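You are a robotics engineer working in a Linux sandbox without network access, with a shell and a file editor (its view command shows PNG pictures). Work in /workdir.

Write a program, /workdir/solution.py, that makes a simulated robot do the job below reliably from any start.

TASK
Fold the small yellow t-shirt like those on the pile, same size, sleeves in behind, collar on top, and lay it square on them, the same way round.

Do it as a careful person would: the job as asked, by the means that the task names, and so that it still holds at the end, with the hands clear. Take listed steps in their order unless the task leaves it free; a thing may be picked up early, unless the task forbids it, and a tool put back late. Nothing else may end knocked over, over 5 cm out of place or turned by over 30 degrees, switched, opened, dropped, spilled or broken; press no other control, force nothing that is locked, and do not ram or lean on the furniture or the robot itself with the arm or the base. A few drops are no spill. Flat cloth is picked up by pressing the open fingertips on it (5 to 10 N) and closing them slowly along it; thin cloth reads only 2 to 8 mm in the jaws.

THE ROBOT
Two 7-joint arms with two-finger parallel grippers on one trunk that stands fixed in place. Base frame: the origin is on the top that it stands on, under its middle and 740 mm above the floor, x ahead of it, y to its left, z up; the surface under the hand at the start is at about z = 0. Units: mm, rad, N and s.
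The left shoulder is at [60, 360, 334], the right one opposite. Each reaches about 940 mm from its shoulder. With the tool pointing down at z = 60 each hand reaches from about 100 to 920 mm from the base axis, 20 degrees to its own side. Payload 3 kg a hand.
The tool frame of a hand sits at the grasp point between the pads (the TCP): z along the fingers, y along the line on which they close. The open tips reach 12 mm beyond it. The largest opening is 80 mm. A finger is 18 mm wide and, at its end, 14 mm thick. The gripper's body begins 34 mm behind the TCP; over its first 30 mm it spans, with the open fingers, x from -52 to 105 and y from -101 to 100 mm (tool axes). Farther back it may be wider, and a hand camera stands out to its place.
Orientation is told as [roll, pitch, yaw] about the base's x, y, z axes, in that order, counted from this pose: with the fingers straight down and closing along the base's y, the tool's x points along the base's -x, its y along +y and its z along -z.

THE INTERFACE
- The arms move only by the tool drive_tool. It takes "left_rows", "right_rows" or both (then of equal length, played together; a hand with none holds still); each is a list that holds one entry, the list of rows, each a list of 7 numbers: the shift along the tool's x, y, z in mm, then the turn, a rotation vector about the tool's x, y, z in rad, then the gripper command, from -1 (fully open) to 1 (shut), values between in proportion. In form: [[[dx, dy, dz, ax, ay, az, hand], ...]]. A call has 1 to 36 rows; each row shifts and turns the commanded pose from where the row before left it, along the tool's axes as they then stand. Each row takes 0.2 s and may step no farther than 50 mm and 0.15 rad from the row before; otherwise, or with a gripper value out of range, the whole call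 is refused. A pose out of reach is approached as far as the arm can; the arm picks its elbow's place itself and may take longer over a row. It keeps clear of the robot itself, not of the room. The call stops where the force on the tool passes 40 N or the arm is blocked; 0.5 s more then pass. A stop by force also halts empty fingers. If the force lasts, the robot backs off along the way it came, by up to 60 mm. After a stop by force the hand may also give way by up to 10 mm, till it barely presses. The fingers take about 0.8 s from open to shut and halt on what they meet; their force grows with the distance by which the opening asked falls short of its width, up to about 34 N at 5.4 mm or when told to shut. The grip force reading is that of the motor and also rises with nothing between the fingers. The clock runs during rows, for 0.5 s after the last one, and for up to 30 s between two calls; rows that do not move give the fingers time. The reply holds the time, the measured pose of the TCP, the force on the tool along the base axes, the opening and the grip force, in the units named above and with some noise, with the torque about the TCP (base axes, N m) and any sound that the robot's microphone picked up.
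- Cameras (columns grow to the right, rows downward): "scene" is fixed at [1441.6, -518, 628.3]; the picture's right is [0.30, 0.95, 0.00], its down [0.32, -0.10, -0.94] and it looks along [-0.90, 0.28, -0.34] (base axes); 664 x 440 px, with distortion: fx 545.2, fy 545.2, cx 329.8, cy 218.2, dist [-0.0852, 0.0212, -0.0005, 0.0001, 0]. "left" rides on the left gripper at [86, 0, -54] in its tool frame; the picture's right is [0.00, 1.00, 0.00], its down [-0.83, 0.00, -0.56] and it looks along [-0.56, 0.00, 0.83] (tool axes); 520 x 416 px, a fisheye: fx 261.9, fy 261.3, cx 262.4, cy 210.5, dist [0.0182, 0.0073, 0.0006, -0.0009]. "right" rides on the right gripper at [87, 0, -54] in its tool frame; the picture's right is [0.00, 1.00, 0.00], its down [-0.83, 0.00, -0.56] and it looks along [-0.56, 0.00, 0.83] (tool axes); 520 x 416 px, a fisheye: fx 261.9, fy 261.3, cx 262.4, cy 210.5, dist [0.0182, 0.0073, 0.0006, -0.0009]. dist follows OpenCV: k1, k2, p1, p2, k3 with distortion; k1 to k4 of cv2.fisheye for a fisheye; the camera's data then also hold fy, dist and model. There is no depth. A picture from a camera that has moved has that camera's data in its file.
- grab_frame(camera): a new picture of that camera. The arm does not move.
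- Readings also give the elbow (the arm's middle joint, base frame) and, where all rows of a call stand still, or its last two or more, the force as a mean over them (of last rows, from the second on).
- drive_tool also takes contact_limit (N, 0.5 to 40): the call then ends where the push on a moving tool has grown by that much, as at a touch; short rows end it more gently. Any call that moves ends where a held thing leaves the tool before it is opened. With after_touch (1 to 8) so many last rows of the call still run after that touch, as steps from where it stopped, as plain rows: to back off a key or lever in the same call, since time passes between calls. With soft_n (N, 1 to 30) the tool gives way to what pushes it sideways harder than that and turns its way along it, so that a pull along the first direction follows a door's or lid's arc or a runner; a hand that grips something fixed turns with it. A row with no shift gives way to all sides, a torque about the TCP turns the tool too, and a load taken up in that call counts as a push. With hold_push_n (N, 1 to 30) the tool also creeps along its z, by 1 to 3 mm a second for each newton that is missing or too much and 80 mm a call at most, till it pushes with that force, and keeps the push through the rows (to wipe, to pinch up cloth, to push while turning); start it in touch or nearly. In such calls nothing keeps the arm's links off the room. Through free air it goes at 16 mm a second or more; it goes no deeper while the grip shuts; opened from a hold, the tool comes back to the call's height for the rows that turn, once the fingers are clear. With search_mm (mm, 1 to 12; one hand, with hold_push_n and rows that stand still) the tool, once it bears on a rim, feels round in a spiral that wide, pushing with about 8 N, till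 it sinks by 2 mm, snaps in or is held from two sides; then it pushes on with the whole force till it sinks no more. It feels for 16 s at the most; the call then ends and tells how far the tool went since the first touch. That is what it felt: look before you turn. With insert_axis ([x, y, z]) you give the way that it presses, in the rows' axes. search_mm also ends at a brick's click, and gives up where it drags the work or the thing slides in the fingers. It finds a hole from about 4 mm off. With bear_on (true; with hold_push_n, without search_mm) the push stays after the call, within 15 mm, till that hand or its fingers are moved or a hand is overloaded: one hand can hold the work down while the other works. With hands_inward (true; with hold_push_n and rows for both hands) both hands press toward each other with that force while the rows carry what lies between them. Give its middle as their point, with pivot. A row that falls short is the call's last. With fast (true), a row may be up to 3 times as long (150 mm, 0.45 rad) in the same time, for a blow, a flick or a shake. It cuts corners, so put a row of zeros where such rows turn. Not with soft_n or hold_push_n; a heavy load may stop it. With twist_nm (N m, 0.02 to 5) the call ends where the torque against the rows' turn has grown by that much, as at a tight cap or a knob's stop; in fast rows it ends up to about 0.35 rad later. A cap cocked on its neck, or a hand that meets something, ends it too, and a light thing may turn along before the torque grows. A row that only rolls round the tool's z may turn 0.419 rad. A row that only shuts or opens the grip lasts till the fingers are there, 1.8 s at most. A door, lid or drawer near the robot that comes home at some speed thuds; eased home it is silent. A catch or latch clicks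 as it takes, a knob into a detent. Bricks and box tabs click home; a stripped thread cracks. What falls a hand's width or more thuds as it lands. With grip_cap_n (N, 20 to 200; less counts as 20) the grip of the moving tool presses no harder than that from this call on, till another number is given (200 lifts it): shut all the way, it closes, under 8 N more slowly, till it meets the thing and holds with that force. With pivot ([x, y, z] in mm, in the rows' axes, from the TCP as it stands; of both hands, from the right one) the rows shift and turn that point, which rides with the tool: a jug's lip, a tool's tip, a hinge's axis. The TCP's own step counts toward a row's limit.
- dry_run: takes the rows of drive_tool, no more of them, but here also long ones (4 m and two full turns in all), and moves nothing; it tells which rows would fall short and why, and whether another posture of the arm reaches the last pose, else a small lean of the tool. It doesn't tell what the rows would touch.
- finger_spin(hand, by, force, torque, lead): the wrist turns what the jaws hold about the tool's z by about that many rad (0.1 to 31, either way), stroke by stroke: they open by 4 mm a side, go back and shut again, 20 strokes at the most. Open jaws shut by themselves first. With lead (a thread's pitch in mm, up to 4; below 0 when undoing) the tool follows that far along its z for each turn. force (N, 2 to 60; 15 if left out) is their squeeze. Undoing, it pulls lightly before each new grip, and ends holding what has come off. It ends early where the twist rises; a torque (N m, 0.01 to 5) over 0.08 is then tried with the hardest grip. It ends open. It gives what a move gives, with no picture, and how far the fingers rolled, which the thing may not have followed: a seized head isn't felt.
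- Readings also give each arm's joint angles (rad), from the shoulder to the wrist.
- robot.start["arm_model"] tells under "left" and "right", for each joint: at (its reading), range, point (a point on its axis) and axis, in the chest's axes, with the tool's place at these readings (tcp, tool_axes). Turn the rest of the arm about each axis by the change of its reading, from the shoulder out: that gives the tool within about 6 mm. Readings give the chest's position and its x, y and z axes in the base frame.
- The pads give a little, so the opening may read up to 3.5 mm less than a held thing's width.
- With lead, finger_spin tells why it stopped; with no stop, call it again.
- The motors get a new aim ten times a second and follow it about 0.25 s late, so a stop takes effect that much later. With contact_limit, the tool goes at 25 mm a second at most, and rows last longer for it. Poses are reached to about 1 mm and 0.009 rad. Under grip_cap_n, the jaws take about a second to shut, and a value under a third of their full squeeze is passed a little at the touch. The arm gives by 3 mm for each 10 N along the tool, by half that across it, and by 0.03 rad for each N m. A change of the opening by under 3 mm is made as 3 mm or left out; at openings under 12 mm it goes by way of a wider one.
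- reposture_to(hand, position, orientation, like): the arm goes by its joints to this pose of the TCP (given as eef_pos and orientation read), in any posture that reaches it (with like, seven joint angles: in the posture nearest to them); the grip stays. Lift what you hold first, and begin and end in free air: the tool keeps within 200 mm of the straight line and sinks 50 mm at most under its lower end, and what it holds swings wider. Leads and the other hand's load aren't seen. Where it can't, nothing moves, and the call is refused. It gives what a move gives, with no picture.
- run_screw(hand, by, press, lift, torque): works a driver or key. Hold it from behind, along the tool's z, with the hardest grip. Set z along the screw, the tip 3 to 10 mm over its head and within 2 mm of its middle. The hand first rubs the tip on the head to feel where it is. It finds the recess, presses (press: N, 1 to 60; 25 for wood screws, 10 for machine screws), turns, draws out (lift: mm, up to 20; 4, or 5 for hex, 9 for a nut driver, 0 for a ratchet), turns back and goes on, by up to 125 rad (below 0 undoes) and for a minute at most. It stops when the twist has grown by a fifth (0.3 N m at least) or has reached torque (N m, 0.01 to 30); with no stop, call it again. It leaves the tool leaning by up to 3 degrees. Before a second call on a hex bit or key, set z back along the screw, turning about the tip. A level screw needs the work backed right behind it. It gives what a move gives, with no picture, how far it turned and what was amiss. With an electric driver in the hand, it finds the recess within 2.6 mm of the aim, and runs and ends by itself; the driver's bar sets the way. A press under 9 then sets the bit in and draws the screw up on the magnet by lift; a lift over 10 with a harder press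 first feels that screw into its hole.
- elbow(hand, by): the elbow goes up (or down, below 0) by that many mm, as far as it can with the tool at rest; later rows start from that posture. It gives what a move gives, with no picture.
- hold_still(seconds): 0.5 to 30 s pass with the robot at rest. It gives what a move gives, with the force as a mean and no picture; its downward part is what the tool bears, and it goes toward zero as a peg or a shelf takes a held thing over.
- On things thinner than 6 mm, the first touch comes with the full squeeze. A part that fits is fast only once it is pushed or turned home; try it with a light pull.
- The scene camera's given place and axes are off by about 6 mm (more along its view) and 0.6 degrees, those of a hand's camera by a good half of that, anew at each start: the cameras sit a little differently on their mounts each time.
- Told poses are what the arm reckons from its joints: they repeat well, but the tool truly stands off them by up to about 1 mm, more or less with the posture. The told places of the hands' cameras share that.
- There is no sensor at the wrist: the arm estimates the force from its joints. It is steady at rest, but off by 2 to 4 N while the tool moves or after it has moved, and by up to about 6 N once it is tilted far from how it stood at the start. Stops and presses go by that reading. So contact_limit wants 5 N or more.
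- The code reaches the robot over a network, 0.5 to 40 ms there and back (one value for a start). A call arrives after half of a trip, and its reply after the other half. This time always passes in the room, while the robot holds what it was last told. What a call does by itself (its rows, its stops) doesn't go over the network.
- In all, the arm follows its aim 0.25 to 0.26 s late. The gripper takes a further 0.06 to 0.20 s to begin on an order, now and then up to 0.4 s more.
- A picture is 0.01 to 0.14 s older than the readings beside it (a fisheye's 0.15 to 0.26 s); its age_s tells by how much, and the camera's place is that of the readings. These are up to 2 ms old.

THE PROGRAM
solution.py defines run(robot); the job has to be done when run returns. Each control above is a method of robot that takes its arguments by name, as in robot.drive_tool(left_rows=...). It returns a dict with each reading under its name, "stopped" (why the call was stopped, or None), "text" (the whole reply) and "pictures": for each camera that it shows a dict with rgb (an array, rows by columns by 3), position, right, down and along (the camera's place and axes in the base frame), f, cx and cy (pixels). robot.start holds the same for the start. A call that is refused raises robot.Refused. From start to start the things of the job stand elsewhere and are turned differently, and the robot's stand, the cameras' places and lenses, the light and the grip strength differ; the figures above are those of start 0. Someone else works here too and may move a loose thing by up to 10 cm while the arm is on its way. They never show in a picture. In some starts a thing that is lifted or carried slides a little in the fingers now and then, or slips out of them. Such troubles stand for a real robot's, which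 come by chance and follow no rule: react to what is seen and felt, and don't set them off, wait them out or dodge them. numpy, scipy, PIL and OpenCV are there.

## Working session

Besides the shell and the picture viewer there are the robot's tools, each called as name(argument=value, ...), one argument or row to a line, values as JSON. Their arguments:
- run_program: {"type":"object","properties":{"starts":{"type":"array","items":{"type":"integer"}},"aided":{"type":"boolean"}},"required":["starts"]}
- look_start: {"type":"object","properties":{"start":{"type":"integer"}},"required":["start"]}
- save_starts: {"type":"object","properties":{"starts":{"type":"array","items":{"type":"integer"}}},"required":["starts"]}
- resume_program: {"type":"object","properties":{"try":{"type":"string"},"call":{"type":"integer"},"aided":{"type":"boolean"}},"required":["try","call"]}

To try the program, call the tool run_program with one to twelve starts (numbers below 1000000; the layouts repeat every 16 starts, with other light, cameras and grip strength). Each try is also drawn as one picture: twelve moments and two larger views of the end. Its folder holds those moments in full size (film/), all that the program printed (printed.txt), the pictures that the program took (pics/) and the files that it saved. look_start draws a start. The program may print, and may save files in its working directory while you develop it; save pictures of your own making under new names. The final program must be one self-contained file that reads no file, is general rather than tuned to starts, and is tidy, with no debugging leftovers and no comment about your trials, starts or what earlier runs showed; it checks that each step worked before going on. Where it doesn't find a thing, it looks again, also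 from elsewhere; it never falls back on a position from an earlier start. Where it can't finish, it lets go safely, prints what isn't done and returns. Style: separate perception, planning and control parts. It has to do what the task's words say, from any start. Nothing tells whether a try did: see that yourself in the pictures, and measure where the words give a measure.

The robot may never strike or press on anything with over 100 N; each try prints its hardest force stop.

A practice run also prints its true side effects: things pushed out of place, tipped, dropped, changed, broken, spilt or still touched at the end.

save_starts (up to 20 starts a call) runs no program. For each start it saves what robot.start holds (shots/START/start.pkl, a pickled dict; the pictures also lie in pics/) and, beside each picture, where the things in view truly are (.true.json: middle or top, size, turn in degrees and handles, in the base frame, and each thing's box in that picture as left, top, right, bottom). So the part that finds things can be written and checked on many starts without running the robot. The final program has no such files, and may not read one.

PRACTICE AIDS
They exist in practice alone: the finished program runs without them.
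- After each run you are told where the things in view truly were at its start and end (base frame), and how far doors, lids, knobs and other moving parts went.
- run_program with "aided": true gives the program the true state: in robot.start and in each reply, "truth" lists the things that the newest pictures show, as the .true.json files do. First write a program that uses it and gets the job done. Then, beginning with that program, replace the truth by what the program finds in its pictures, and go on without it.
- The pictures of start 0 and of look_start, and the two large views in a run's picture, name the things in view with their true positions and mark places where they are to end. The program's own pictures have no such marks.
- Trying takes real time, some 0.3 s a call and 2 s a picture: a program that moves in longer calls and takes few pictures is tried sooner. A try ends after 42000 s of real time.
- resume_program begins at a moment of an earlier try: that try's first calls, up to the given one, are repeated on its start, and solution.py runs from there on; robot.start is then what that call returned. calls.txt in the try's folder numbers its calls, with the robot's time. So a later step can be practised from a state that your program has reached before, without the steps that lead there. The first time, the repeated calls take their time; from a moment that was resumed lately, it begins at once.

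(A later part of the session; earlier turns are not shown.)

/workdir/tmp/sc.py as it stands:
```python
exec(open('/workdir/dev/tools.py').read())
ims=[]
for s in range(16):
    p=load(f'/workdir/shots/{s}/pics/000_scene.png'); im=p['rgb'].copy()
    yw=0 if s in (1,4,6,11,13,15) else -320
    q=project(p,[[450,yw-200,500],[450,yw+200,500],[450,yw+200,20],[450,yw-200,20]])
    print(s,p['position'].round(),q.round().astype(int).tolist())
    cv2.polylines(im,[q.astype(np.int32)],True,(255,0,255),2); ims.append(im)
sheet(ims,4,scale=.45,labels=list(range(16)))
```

```bash
cd /workdir; cat src/45_handling.py dev/dbg.py dev/e13.py dev/e14.py
```

```text
# ---------------------------------------------------------------- control: handling cloth

LOOK_HEIGHT = 430.0
LAY_YAW = {"left": -np.pi / 2, "right": np.pi / 2}
PINCH_GAP = 44.0
PAIR_SPAN = 200.0           # two hands need this much room between their points
HOLDS_FROM = 1.2            # opening (mm) that shows cloth between shut fingers


def way(pos=None, **more):
    return more if pos is None else dict(more, pos=np.array(pos, float))


class Handling:
    """Looks, pinches and moves cloth; raises Trouble where a step falls short."""

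    def __init__(self, arms):
        self.arms = arms

    def move(self, ways, **options):
        if not self.arms.move(ways, **options):
            raise Trouble("a move fell short: %s" % self.arms.state["stopped"])

    def look_ways(self, centre):
        return {h: [way((centre[0], centre[1] + 130 * SIDE[h], LOOK_HEIGHT), yaw=LAY_YAW[h], lean=(0, 0.1), gap=PINCH_GAP)]
                for h in HANDS}

    def look(self, centre):
        """Both hands' pictures from above a place."""
        ways = self.look_ways(centre)
        if any(norm(self.arms.pos(h) - ways[h][0]["pos"]) > 5 for h in HANDS):
            self.move(ways)
        for hand in HANDS:
            if abs(self.arms.joints(hand)[2]) > 0.45:
                self.arms.straighten(hand)
        return [self.arms.picture(hand) for hand in HANDS]

    def approach(self, points, yaws, floor=0.0, gap=PINCH_GAP):
        return {h: [way(at(p, floor + 130), yaw=yaws[h], gap=gap), way(at(p, floor + 42))] for h, p in points.items()}

    def apart(self, points):
        """Where two hands stand once the right one has drawn its point aside to make room for the left."""
        line = points["right"] - points["left"]
        return dict(points, right=points["left"] + unit(line) * max(norm(line), PAIR_SPAN))

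    def within_reach(self, pairs):
        """The first pair of points that the two hands can pinch and lift, as a point for each hand."""
        for a, b in pairs:
            for left, right in sorted(((a, b), (b, a)), key=lambda pair: pair[1][1] - pair[0][1]):
                if (left - right)[1] > -0.2 * norm(left - right):
                    points, yaws = {"left": left, "right": right}, pair_yaws(left, right)
                    stages = [self.apart(points)] + [{"right": right}] * bool(norm(left - right) < PAIR_SPAN)
                    if all(self.can_pinch(stage, yaws) for stage in stages):
                        return points
        return None

    def can_pinch(self, points, yaws):
        ways = self.approach(points, yaws)
        return self.arms.plan({h: ways[h] + [way(at(points[h], 24))] for h in points}, level=1)[1] < 0.8

    def pinch(self, points, yaws, floor=0.0, gap=PINCH_GAP, beside=None):
        """Presses the open fingertips on the cloth and closes them along it. Gives the openings."""
        arms = self.arms
        self.move({**self.approach(points, yaws, floor, gap), **(beside or {})}, level=1)
        for hand, point in points.items():
            arms.drive({hand: [arms.aim[hand]._replace(pos=at(point, floor + z)) for z in range(37, 6, -5)]},
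                       contact_limit=6)
        self.close(points, gap)
        return {h: arms.width(h) for h in points}

    def pinch_pair(self, points):
        yaws = pair_yaws(**points)
        if norm(points["left"] - points["right"]) >= PAIR_SPAN:
            return self.pinch(points, yaws)
        self.pinch({"right": points["right"]}, yaws)
        aside = way(at(self.apart(points)["right"], 45))
        self.move({"right": [way(at(points["right"], 45)), aside]}, speed=150)
        return self.pinch({"left": points["left"]}, yaws, beside={"right": [aside, aside]})

    def close(self, hands, gap):
        arms = self.arms
        arms.drive({h: [arms.aim[h]._replace(pos=arms.aim[h].pos - [0, 0, 1.0], gap=g) for g in (gap, SHUT)] for h in hands})
        for _ in range(3):
            if max(arms.width(h) for h in hands) > 9:
                arms.grip(hands, SHUT)

    def holds(self, hands):
        return all(self.arms.width(h) > HOLDS_FROM for h in hands)

    def let_go(self, hands, then=None):
        """Opens the fingers and draws them up out of the cloth."""
        aim = self.arms.aim
        self.move({h: [way(gap=PINCH_GAP), way(aim[h].pos + [0, 0, 35], speed=110), way(aim[h].pos + [10, 0, 110])]
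                   + (then[h] if then else []) for h in hands})

    def pair_ways(self, y, span, path):
        return {h: [way((x, y + SIDE[h] * span / 2, z), yaw=LAY_YAW[h]) for x, z in path] for h in HANDS}

    def lift(self, y, span, place):
        ways = self.pair_ways(y, span, [place])
        self.move({h: [way(self.arms.aim[h].pos + [0, 0, 90], speed=200)] + ways[h] for h in HANDS})

    def pull(self):
        return self.arms.force("right")[1] - self.arms.force("left")[1]

    def stretch(self, y, span, place, most=470.0):
        """Draws the hands apart till the cloth between them is taut. Gives the span at which it just is."""
        pulls = []
        while span < most and self.holds(HANDS):
            span += 32
            self.move(self.pair_ways(y, span, [place]))
            pulls.append(self.pull())
            gain = pulls[-1] - np.clip(np.median(pulls[:-1] or [0]), -2, 2)
            if gain > 5:
                return span - 22 - 2.2 * gain
        return span - 20

    def lay(self, y, span, front, high, nearest=0.0):
        """Lowers the hanging cloth past the table's edge and draws it over the edge towards the robot."""
        for short, low in ((0, 24), (0, 45), (25, 45), (50, 45), (80, 60)):
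            back = max(nearest_x(y, span), nearest) + short
            ways = self.pair_ways(y, span, [(front + 55, high), (front + 55, 290), (back + 155, 120), (back + 50, low + 30),
                                            (back, low)])
            for point in ways["left"][-2:]:
                point["speed"] = 150
            if self.arms.plan(ways)[1] < 0.9:
                break
        self.move(ways)


import time, pickle, os
T0 = time.time()
import builtins


def print(*a, **k):
    k.pop('flush', None)
    with open('log.txt', 'a') as f:
        builtins.print(*a, file=f, **k)


LAST = {"truth": None, "calls": 0, "corners": None, "shot": 0}
MODEL = '''MODELHERE'''


class Spy:
    def __init__(self, robot):
        self._r = robot
        self.Refused = robot.Refused
        self.start = dict(robot.start)
        if "arm_model" not in self.start:
            import json
            self.start["arm_model"] = json.loads(MODEL)

    def __getattr__(self, name):
        f = getattr(self._r, name)

        def call(**kw):
            r = f(**kw)
            LAST["calls"] += 1
            if "time_s" in r:
                LAST["t"] = r["time_s"]
            if name == "grab_frame":
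                LAST["truth"] = r.get("truth")
            if name == "elbow":
                h = kw["hand"]
                print("   ~", name, h, "t", r["time_s"], np.round(r[h + "_joint angles"], 1).tolist(), flush=True)
            if r.get("stopped") and not ("contact_limit" in kw and "as was asked" in r["stopped"]):
                print("   !! #%d" % LAST["calls"], r["stopped"][:120], r["left_eef_pos"], r["right_eef_pos"], flush=True)
            for h in HANDS:
                if h + "_elbow" in r and name == "drive_tool" and r[h + "_elbow"][0] < -145:
                    print("   !! elbow", h, r[h + "_elbow"], flush=True)
            return r
        return call


_drive = Arms.drive


def drive(self, poses, **o):
    want = {h: p[-1].pos for h, p in poses.items()}
    ok = _drive(self, poses, **o)
    if not ok and not self.state["stopped"] and not o:
        print("   !! short #%d" % LAST["calls"], {h: (want[h].round().tolist(), self.pos(h).round().tolist(), np.round(self.state[h + "_joint angles"], 1).tolist()) for h in want}, flush=True)
        print("      ", [l for l in self.state["text"].split("\n") if not l.startswith(("left_", "right_", "chest", "time_s"))])
    return ok


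Arms.drive = drive


def show(A, tag="", hands=HANDS):
    s = A.state
    print("%s #%d t=%.1f real=%.0f" % (tag, LAST["calls"], s["time_s"], time.time() - T0), *[f"{h[0]}: {np.round(s[h+'_eef_pos']).astype(int).tolist()} F{s[h+'_ft_force']} w{s[h+'_grip_width']}" for h in hands], flush=True)


PILES = {0:(284,188,60),1:(324,456,86),2:(343,318,113),3:(261,118,115),4:(291,416,117),5:(259,178,71),6:(299,481,85),7:(342,236,83),8:(258,98,123),9:(316,295,64),10:(310,245,77),11:(349,407,86),12:(304,263,90),13:(333,419,66),14:(313,217,83),15:(238,542,98)}


def start_id(robot):
    table = {654: 0, 436: 1, 537: 2, 554: 3, 553: 4, 357: 6, 556: 8, 573: 9, 549: 10, 437: 11, 620: 12, 488: 13, 600: 14, 435: 15}
    p = robot.start["left_eef_pos"]
    if round(p[0]) in (484, 485):
        return 5 if p[1] < 100 else 7
    return table.get(round(p[0]), 0)


def truth(A=None, cam=None, say=True):
    if cam:
        A.picture(cam)
    for t in LAST["truth"] or []:
        if "yellow" in t["name"]:
            if say:
                print("   truth", np.round(t["own_corners"]).astype(int).tolist(), "neck", np.round(t["neck"]).astype(int).tolist(), "open", t["lies_open"], "top", t["top_z"], flush=True)
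            return np.array(t["own_corners"] + [t["neck"]])


def snap(im, tag, mask=None, marks=(), corners=None, lines=()):
    im = np.ascontiguousarray(im.astype(np.uint8))
    if mask is not None and mask.any():
        cv2.drawContours(im, cv2.findContours(mask.astype(np.uint8), cv2.RETR_EXTERNAL, cv2.CHAIN_APPROX_NONE)[0], -1, (255, 255, 255), 1)
    cell = lambda p: tuple(int(round(v)) for v in ((np.array(p[:2]) - [BOX[0], BOX[2]]) / RES)[::-1])
    for p in marks:
        cv2.circle(im, cell(p), 4, (255, 0, 0), 2)
    for l in lines:
        cv2.polylines(im, [np.array([cell(p) for p in l])], True, (255, 0, 255), 1)
    if corners is not None:
        for p, n in zip(corners, ("H1", "H2", "S1", "S2", "N")):
            cv2.circle(im, cell(p), 2, (0, 0, 0), -1)
            cv2.putText(im, n, cell(p), 0, 0.4, (0, 0, 0), 1)
    LAST["shot"] += 1
    cv2.imwrite("v%02d_%s.png" % (LAST["shot"], tag), im[:, :, ::-1])


def see(H, table, centre, tag):
    view = View(H.look(centre)); m = view.shirt(table); S = Shape(m, table.front); L = fit_shirt(S)
    LAST["snap"] = lambda marks=(): snap(view.rgb, tag + "_%d" % L.score, m, marks, truth(), [L.edge] if L.score > 0 else [])
    return view, S, L


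def run(robot):
    sid = start_id(robot)
    var = [8, 15, 0, 2, 12, 4].index(sid)
    A = Arms(Spy(robot)); H = Handling(A)
    for h in HANDS:
        A.move({h: [way(at(A.pos(h), 400))]})
    A.travel("left", (400, 300, 440), 0, 0.3); A.travel("right", (400, -330, 440), 0, 0.3)
    A.grip(HANDS, PINCH_GAP)
    view = View([A.picture(h) for h in HANDS]); table = find_table(view)
    print("table", vars(table)); m = view.shirt(table); snap(view.rgb, "survey", m, corners=truth())
    centre = Shape(m).centre
    pile = PILES[sid]
    if var == 4:
        p = np.array(pile[:2], float) + [90, 0]
        print("white", H.pinch({"left": p}, {"left": 0.0}, 42)); show(A, "white")
        A.move({"left": [way(at(p, 130))]}); show(A, "white up"); A.picture("scene"); A.picture("left")
        A.move({"left": [way(at(p, 62))]}); H.let_go(["left"])
    yw = 0 if pile[1] > 400 else -330
    held = []
    for n in range(5):
        try:
            view, S, L = see(H, table, (340, centre[1]), "p%d" % n)
            show(A, "look %d score %d flap %.2f" % (n, L.score, L.flap_share))
            span = None
            grips = H.within_reach(fold_line_pairs(L)) if L.score > 150 else None
            if grips:
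                span = 368
            elif n == 0:
                T = truth(say=False); turn = angle_of(T[3, :2] - T[1, :2]) - angle_of([62, -102])
                want = [S.centre + turned(np.array(dict(A=(-100, -44), B=(-84, 72), C=(44, 108), D=(106, 36), F=(66, -110), G=(10, -104))[k], float), turn)
                        for k in ["FC", "FB", "GC", "AC", "FD", "GB"][var]]
                want = [S.edge[np.argmin(norm(S.edge - w))] for w in want]
                grips = H.within_reach([[w + 18 * S.inward(w) for w in want]] + opening_pairs(S, held))
            else:
                grips = H.within_reach(opening_pairs(S, held))
            LAST["snap"](list(grips.values()) if grips else [])
            if not grips:
                print("no grips"); return
            H.pinch_pair(grips); show(A, "pinched span %s" % span)
            place = (430, 400 if span else 480)
            d = span or max(norm(grips["left"] - grips["right"]), PAIR_SPAN)
            if not H.holds(HANDS):
                d = 390
            H.lift(yw, d, place); show(A, "lifted")
            if not span:
                d = H.stretch(yw, d, place); show(A, "stretched %d" % d)
            truth(A, "scene")
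            H.lay(yw, d, table.front, place[1] - 40); show(A, "laid")
            held = [A.pos(h)[:2] for h in HANDS]; centre = np.array([340, yw])
            H.let_go(HANDS, H.look_ways(centre))
        except Trouble as e:
            print("TROUBLE", e); show(A, "trouble")
            A.move({h: [way(at(A.pos(h), max(A.pos(h)[2], 200)))] for h in HANDS}, most=9)
            A.grip(HANDS, PINCH_GAP)
    see(H, table, centre, "end"); LAST["snap"]()


def see(H, table, centre, tag):
    view = View(H.look(centre)); m = view.shirt(table); S = Shape(m, table.front); L = fit_shirt(S)
    LAST["snap"] = lambda marks=(): snap(view.rgb, tag + "_%d" % L.score, None, marks, truth(), [L.edge] if L.score > 300 else [])
    return view, S, L


def arc(start, end, rise=0.85, low=16.0, high=28.0, count=6):
    radius = norm(end - start) / 2
    return [way(at(start + (end - start) * (1 - np.cos(t)) / 2, low + (high - low) * t / np.pi + rise * radius * np.sin(t)))
            for t in np.linspace(0, np.pi, count + 1)[1:]]


def box(S, u):
    (_, _), (a, b), ang = cv2.minAreaRect(S.edge.astype(np.float32))
    ang = angle_of(u) + wrap(np.radians(ang) - angle_of(u), np.pi / 2); u = heading(ang); v = perp(u)
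    U, V = np.percentile(S.edge @ u, [7, 93]), np.percentile(S.edge @ v, [12, 88])
    print("   box", np.ptp(U).round(), np.ptp(V).round(), "full", np.ptp(S.edge @ u).round(), np.ptp(S.edge @ v).round(), "angle", np.degrees(ang).round(1), "centre", (U.mean() * u + V.mean() * v).round())
    return u, v, U, V


def best_yaw(H, hand, p, closing, path):
    first = hand_yaw(hand, p, closing); out = []
    for yaw in (first, first + np.pi, first - np.pi):
        if abs(yaw - middle_yaw(hand, p)) < 2.7:
            rows, s = H.arms.plan({hand: H.approach({hand: p}, {hand: yaw})[hand] + [way(at(p, 24))] + path})
            out.append((s + len(rows[hand]) / 200, yaw))
    print("   yaws", np.round(out, 2).tolist())
    return min(out)[1]


def run(robot):
    A = Arms(Spy(robot)); H = Handling(A)
    table = Table(FRONT, -786, 700); yw = -330; centre = (340, yw); pile = PILES[SID]
    for h in HANDS:
        A.aim[h] = A.aim[h]._replace(yaw=LAY_YAW[h] + wrap(A.aim[h].yaw - LAY_YAW[h]))
    if "A" in STAGES:
        view, S, L = see(H, table, centre, "preA")
        grips = H.within_reach(fold_line_pairs(L)); LAST["snap"](list(grips.values()))
        H.pinch_pair(grips); show(A, "pinched")
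        H.lift(yw, 362, (430, 400)); show(A, "lifted"); A.picture("scene")
        H.lay(yw, 362, table.front, 370, table.front - 314); show(A, "laid")
        H.let_go(HANDS, H.look_ways(centre)); show(A, "A done")
    if "B" in STAGES:
        view, S, L = see(H, table, centre, "preB")
        side = 1 if (L.spread([100, 200]) - L.spread([0, 200]))[0] > 0 else -1
        v = unit(L.spread([100 * side, 200]) - L.spread([0, 200]))
        va = [(L.crease[0] - L.spread([0, u])) @ L.crease[1] for u in (0, 400)]
        print("crease A at", np.round(va))
        marks = [(137, 14), (182, 328)]
        pts = [L.spread([m[0] * side, m[1]]) for m in marks]
        ends = [p - v * 2 * (m[0] - 94) for p, m in zip(pts, marks)]
        k = int(pts[1][1] > pts[0][1])
        grips, ends = {"left": pts[k], "right": pts[1 - k]}, {"left": ends[k], "right": ends[1 - k]}
        LAST["snap"](list(grips.values()) + list(ends.values()))
        yaws = {h: LAY_YAW[h] + wrap(angle_of(v), np.pi) for h in HANDS}
        H.pinch(grips, yaws); show(A, "pinched")
        H.move({h: arc(grips[h], ends[h]) for h in HANDS}, speed=130); show(A, "folded"); A.picture("scene")
        H.let_go(HANDS, H.look_ways(centre)); show(A, "B done")
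    if "L" in STAGES:
        view, S, L = see(H, table, centre, "preL"); T = truth(say=False)
        u, v, U, V = box(S, unit(T[4, :2] - T[:2, :2].mean(0)))
        g = u * (U[0] + 14) + v * V.mean(); to = g + u * 2 * (np.ptp(U) - 221 - 14)
        LAST["snap"]([g, to])
        path = arc(g, to, 0.7, 16, 38)
        H.move({"left": [way((420, 50, 430))]})
        yaw = best_yaw(H, "right", g, u, path)
        H.pinch({"right": g}, {"right": yaw}); show(A, "pinched")
        H.move({"right": path[:3]}, speed=150); A.picture("scene")
        H.move({"right": path[3:]}, speed=150); show(A, "folded"); A.picture("scene")
        H.let_go(["right"], H.look_ways(centre)); show(A, "L done")
    if "C" in STAGES:
        view, S, L = see(H, table, centre, "preC"); T = truth(say=False)
        u, v, U, V = box(S, unit(T[4, :2] - S.centre))
        g = u * (U[0] + 14) + v * V.mean(); LAST["snap"]([g])
        turn = np.radians(pile[2] - 90); axis = heading(turn); end = np.array(pile[:2]) - axis * 110
        yaw = angle_of(u) - np.pi / 2; yaw = -np.pi / 2 + wrap(yaw + np.pi / 2)
        H.move({"right": [way((330, -720, 400))]})
        H.pinch({"left": g}, {"left": yaw}, gap=50); show(A, "pinched")
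        H.move({"left": [way(at(g + u * a, z)) for a, z in ((10, 80), (40, 160), (100, 240), (150, 310))]}, speed=150); show(A, "hung"); A.picture("scene"); A.picture("right")
        H.move({"left": [way(at(end + axis * 100, 320), yaw=turn - np.pi / 2, lean=(0.6, 0))]}); A.picture("scene")
        H.move({"left": [way(at(end + axis * s, z), lean=(0.9, 0)) for s, z in ((-30, 310), (-30, 268), (40, 215))]}, speed=150); A.picture("scene")
        H.move({"left": [way(at(end + axis * s, z), lean=(0.9, 0)) for s, z in ((130, 135), (185, 85), (210, 68))]}, speed=120); show(A, "put"); A.picture("scene")
        p = A.aim["left"].pos; z = A.aim["left"].frame[:, 2]
        H.move({"left": [way(gap=36, lean=(0.9, 0)), way(p - 40 * z, lean=(0.9, 0), speed=100), way(p - 60 * z + [0, 0, 80], lean=(0.6, 0)), way((pile[0] + 60, pile[1] - 86, 430))]}); show(A, "C done")
        view = View([A.picture("left")], 55); A.picture("scene"); snap(view.rgb, "end", None, corners=truth())
        box(Shape(view.shirt(table)), axis); print("pile", pile)
    else:
        see(H, table, centre, "end"); LAST["snap"]()


SID, FRONT, STAGES = 12, 516, "ABLC"
```

View /workdir/start0/pics/000_scene.png

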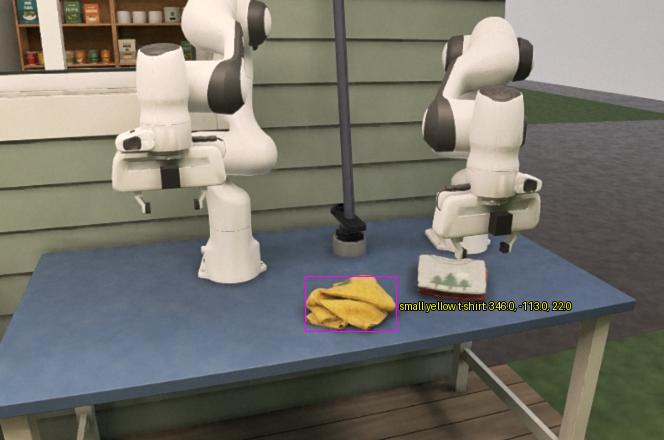

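```bash
cd /workdir; ls runs/017_start12 runs/017_start12/pics; cat runs/017_start12/log.txt; tail -45 runs/017_start12/calls.txt | cut -c1-150; cat dev/views.py dev/v2.py dev/sc.py dev/b.sh
```

```text
runs/017_start12:
calls.txt
film
film.png
log.txt
pics
printed.txt
solution.py
v01_preA_588.png
v02_preB_703.png
v03_preL_332.png
v04_preC_-291.png
v05_end.png

runs/017_start12/pics:
105_right.json
105_right.png
106_left.json
106_left.png
107_right.json
107_right.png
114_scene.json
114_scene.png
118_left.json
118_left.png
119_right.json
119_right.png
126_scene.json
126_scene.png
128_left.json
128_left.png
129_right.json
129_right.png
137_scene.json
137_scene.png
139_scene.json
139_scene.png
142_left.json
142_left.png
143_right.json
143_right.png
150_scene.json
150_scene.png
151_right.json
151_right.png
153_scene.json
153_scene.png
155_scene.json
155_scene.png
157_scene.json
157_scene.png
159_left.json
159_left.png
160_scene.json
160_scene.png
   truth [[366, -113, 2], [208, -128, 7], [308, -459, 15], [447, -452, 6]] neck [216, -538, 6] open 0.68 top 26.0
pinched #6 t=150.8 real=1169 l: [332, -137, 15] F[-0.3, -0.9, 1.8] w3.4 r: [338, -499, 16] F[-2.8, -1.4, 3.2] w3.4
lifted #7 t=153.4 real=1189 l: [430, -149, 401] F[-1.1, -0.3, -0.3] w3.4 r: [430, -511, 400] F[-0.2, 1.1, -2.8] w3.4
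laid #9 t=158.7 real=1228 l: [202, -148, 24] F[0.0, 0.2, 0.3] w3.4 r: [202, -510, 24] F[0.4, 0.2, 0.6] w3.4
A done #10 t=162.6 real=1237 l: [339, -200, 430] F[-0.3, -1.7, 0.9] w43.3 r: [339, -460, 429] F[-0.3, -1.1, -1.5] w43.3
crease A at [104. 114.]
   truth [[227, -126, 8], [436, -126, 2], [534, -449, 8], [299, -466, 10]] neck [298, -551, 2] open 0.79 top 22.0
pinched #16 t=175.0 real=1358 l: [426, -144, 15] F[-0.4, 0.1, 2.1] w4.4 r: [482, -456, 15] F[-1.3, 1.4, 2.0] w3.2
folded #17 t=178.0 real=1400 l: [340, -146, 29] F[0.7, 0.5, 0.6] w4.2 r: [305, -462, 27] F[0.3, -3.1, 0.3] w3.0
B done #19 t=181.7 real=1422 l: [340, -200, 430] F[-0.1, -0.8, -0.5] w44.3 r: [339, -459, 429] F[-0.1, -0.2, 0.1] w44.1
   box 418.0 173.0 full 428.0 176.0 angle -87.3 centre [ 296. -337.]
   truth [[239, -128, 8], [338, -126, 12], [352, -454, 18], [327, -464, 7]] neck [333, -547, 2] open 0.51 top 37.0
   yaws [[0.45, 0.05], [0.26, 3.19]]
pinched #25 t=196.2 real=1516 l: [420, 50, 430] F[0.1, -1.3, 0.0] w44.3 r: [288, -141, 17] F[1.3, -0.6, 3.8] w4.0
folded #28 t=201.2 real=1584 l: [420, 50, 430] F[0.1, -1.5, 0.2] w44.3 r: [303, -508, 35] F[1.3, -1.6, -1.2] w4.0
L done #30 t=205.8 real=1620 l: [420, 50, 430] F[0.5, -0.9, 0.8] w44.3 r: [339, -464, 427] F[0.4, -0.6, -0.8] w44.1
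   box 198.0 179.0 full 205.0 181.0 angle -87.8 centre [ 299. -438.]
   truth [[291, -484, 27], [326, -505, 57], [348, -451, 11], [325, -452, 7]] neck [330, -534, 2] open 0.26 top 57.0
pinched #37 t=218.3 real=1738 l: [297, -351, 22] F[0.1, 0.0, 1.4] w3.0 r: [328, -724, 395] F[1.2, -1.1, -1.6] w44.1
hung #38 t=221.2 real=1794 l: [301, -504, 307] F[-1.9, 0.7, 1.6] w3.0 r: [328, -724, 395] F[1.3, -0.9, -1.6] w44.1
put #45 t=230.5 real=2001 l: [406, 264, 74] F[-1.4, -0.9, 2.7] w2.9 r: [328, -724, 395] F[0.4, -3.0, -2.5] w44.1
C done #47 t=233.8 real=2079 l: [365, 174, 434] F[0.9, -0.1, 0.3] w35.9 r: [328, -724, 395] F[0.1, -2.0, -3.1] w44.1
   truth [[199, 233, 43], [242, 260, 45], [192, 326, 38], [238, 273, 72]] neck [230, 265, 47] open 0.24 top 94.0
   box 235.0 168.0 full 248.0 181.0 angle 6.9 centre [282. 266.]
pile (304, 263, 90)
89 148.7 s drive_tool
90 150.8 s drive_tool
91 153.4 s drive_tool
92 153.4 s grab_frame
93 158.7 s drive_tool
94 162.6 s drive_tool
95 162.6 s grab_frame
96 162.6 s grab_frame
97 165.3 s drive_tool
98 167.3 s drive_tool
99 169.3 s drive_tool
100 175.0 s drive_tool
101 178.0 s drive_tool
102 178.0 s grab_frame
103 181.7 s drive_tool
104 181.7 s grab_frame
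105 181.7 s grab_frame
106 184.4 s drive_tool
107 188.4 s drive_tool
108 190.3 s drive_tool
109 196.2 s drive_tool
110 198.7 s drive_tool
111 198.7 s grab_frame
112 201.2 s drive_tool
113 201.2 s grab_frame
114 205.8 s drive_tool
115 208.3 s drive_tool
116 208.3 s grab_frame
117 208.3 s grab_frame
118 210.4 s drive_tool
119 215.1 s drive_tool
120 216.8 s drive_tool
121 218.3 s drive_tool
122 221.2 s drive_tool
123 221.2 s grab_frame
124 221.2 s grab_frame
125 225.1 s drive_tool
126 225.1 s grab_frame
127 227.6 s drive_tool
128 227.6 s grab_frame
129 230.5 s drive_tool
130 230.5 s grab_frame
131 233.8 s drive_tool
132 233.8 s grab_frame
133 233.9 s grab_frame
import sys
exec(open('/workdir/dev/tools.py').read())
# usage: views.py RUN [scale] [first] [last] [starts]
scale = float(sys.argv[2]) if len(sys.argv) > 2 else 1
lo = int(sys.argv[3]) if len(sys.argv) > 3 else 1
hi = int(sys.argv[4]) if len(sys.argv) > 4 else 99
runs = sorted(sum([glob.glob(('/workdir/tmp/fake/' if r[0] == 'f' else '/workdir/runs/') + r + '_*') for r in sys.argv[1].split(',')], []), key=lambda r: (r.split('/')[-1][:3], int(r.split('start')[-1])))
if len(sys.argv) > 5: runs = [r for r in runs if r.split('start')[-1] in sys.argv[5].split(',')]
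rows = []
for r in runs:
    row = []
    for f in sorted(glob.glob(r + '/v[0-9]*.png')):
        if lo <= int(os.path.basename(f)[1:3]) <= hi:
            im = cv2.imread(f)[:, :, ::-1]
            if im.shape[1] == int((BOX[3] - BOX[2]) / RES):
                m = shirt_mask(im); c = int(np.clip((np.ptp(np.nonzero(m)[1]) // 2 + np.nonzero(m)[1].min()) if m.any() else 400, 175, im.shape[1] - 175))
                im = im[50:295, c - 150:c + 150]
            row.append((np.ascontiguousarray(im), r.split('start')[-1] + ':' + os.path.basename(f)[1:-4]))
    rows.append(row)
n = max(map(len, rows))
if len(rows) == 1 or n <= 2:
    flat = sum(rows, []); cols = min(len(flat), 4)
else:
    flat = sum([r + [(np.zeros((4, 4, 3), np.uint8), '')] * (n - len(r)) for r in rows], []); cols = n
sheet([f[0] for f in flat], cols, labels=[f[1] for f in flat], scale=scale)
import sys,glob,os,cv2,numpy as np
# usage: v2.py RUNDIRGLOB scale cols [first last]
fs=sum([sorted(glob.glob(d+'/v[0-9]*.png')) for g in sys.argv[1].split(',') for d in sorted(glob.glob(('/workdir/tmp/fake/' if g[0]=='f' else '/workdir/runs/')+g+'*'))],[])
sc=float(sys.argv[2]); cols=int(sys.argv[3]); lo,hi=(int(sys.argv[4]),int(sys.argv[5])) if len(sys.argv)>5 else (0,99); W=int(os.environ.get('W',280)); ims=[]
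for f in fs:
    if not lo<=int(os.path.basename(f)[1:3])<=hi: continue
    im=cv2.imread(f); b,g,r=np.moveaxis(im.astype(float),2,0); m=((g-b)/(g+b+8)>.22)&(r>g); m[285:]=0
    c=int(np.clip(np.percentile(np.nonzero(m)[1],[1,99]).mean() if m.any() else 400,W//2,im.shape[1]-W//2))
    im=cv2.resize(im[65:290,c-W//2:c+W//2],None,fx=sc,fy=sc,interpolation=cv2.INTER_CUBIC if sc>1 else cv2.INTER_AREA)
    cv2.putText(im,f.split('/')[-2].replace('_start',':')+' '+os.path.basename(f)[1:-4],(3,13),0,.45,(0,0,255),1); ims.append(im)
ims+=[ims[0]*0]*(-len(ims)%cols)
cv2.imwrite('/workdir/tmp/a.png',np.vstack([np.hstack(ims[k:k+cols]) for k in range(0,len(ims),cols)]))
import sys,cv2,json,glob,numpy as np
# usage: sc.py RUNDIR cols halfwidth_mm  N:x,y,z ...
d=glob.glob('/workdir/runs/'+sys.argv[1]+'*')[0]+'/pics/'; cols=int(sys.argv[2]); half=float(sys.argv[3]); ims=[]
for a in sys.argv[4:]:
    n,p=a.split(':'); f=glob.glob(d+'%03d_*.json'%int(n))[0]; c=json.load(open(f)); im=cv2.imread(f[:-4]+'png')
    r=np.array(eval(p),float)-c['position']; x,y,z=(r@c[k] for k in ('right','down','along'))
    s=1/z if 'scene' in f else np.arctan2(np.hypot(x,y),z)/np.hypot(x,y)
    u,v=x*s*c['f']+c['cx'],y*s*c['f']+c['cy']; k=190/(half*c['f']/np.linalg.norm(r))
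    im=cv2.warpAffine(im,np.array([[k,0,190-k*u],[0,k,150-k*v]]),(380,300),flags=cv2.INTER_CUBIC); cv2.putText(im,n,(3,13),0,.45,(0,0,255),1); ims.append(im)
ims+=[ims[0]*0]*(-len(ims)%cols)
cv2.imwrite('/workdir/tmp/a.png',np.vstack([np.hstack(ims[k:k+cols]) for k in range(0,len(ims),cols)]))
cd /workdir; python3 dev/build.py src/[1-4]*.py dev/dbg.py "$@"; date
```

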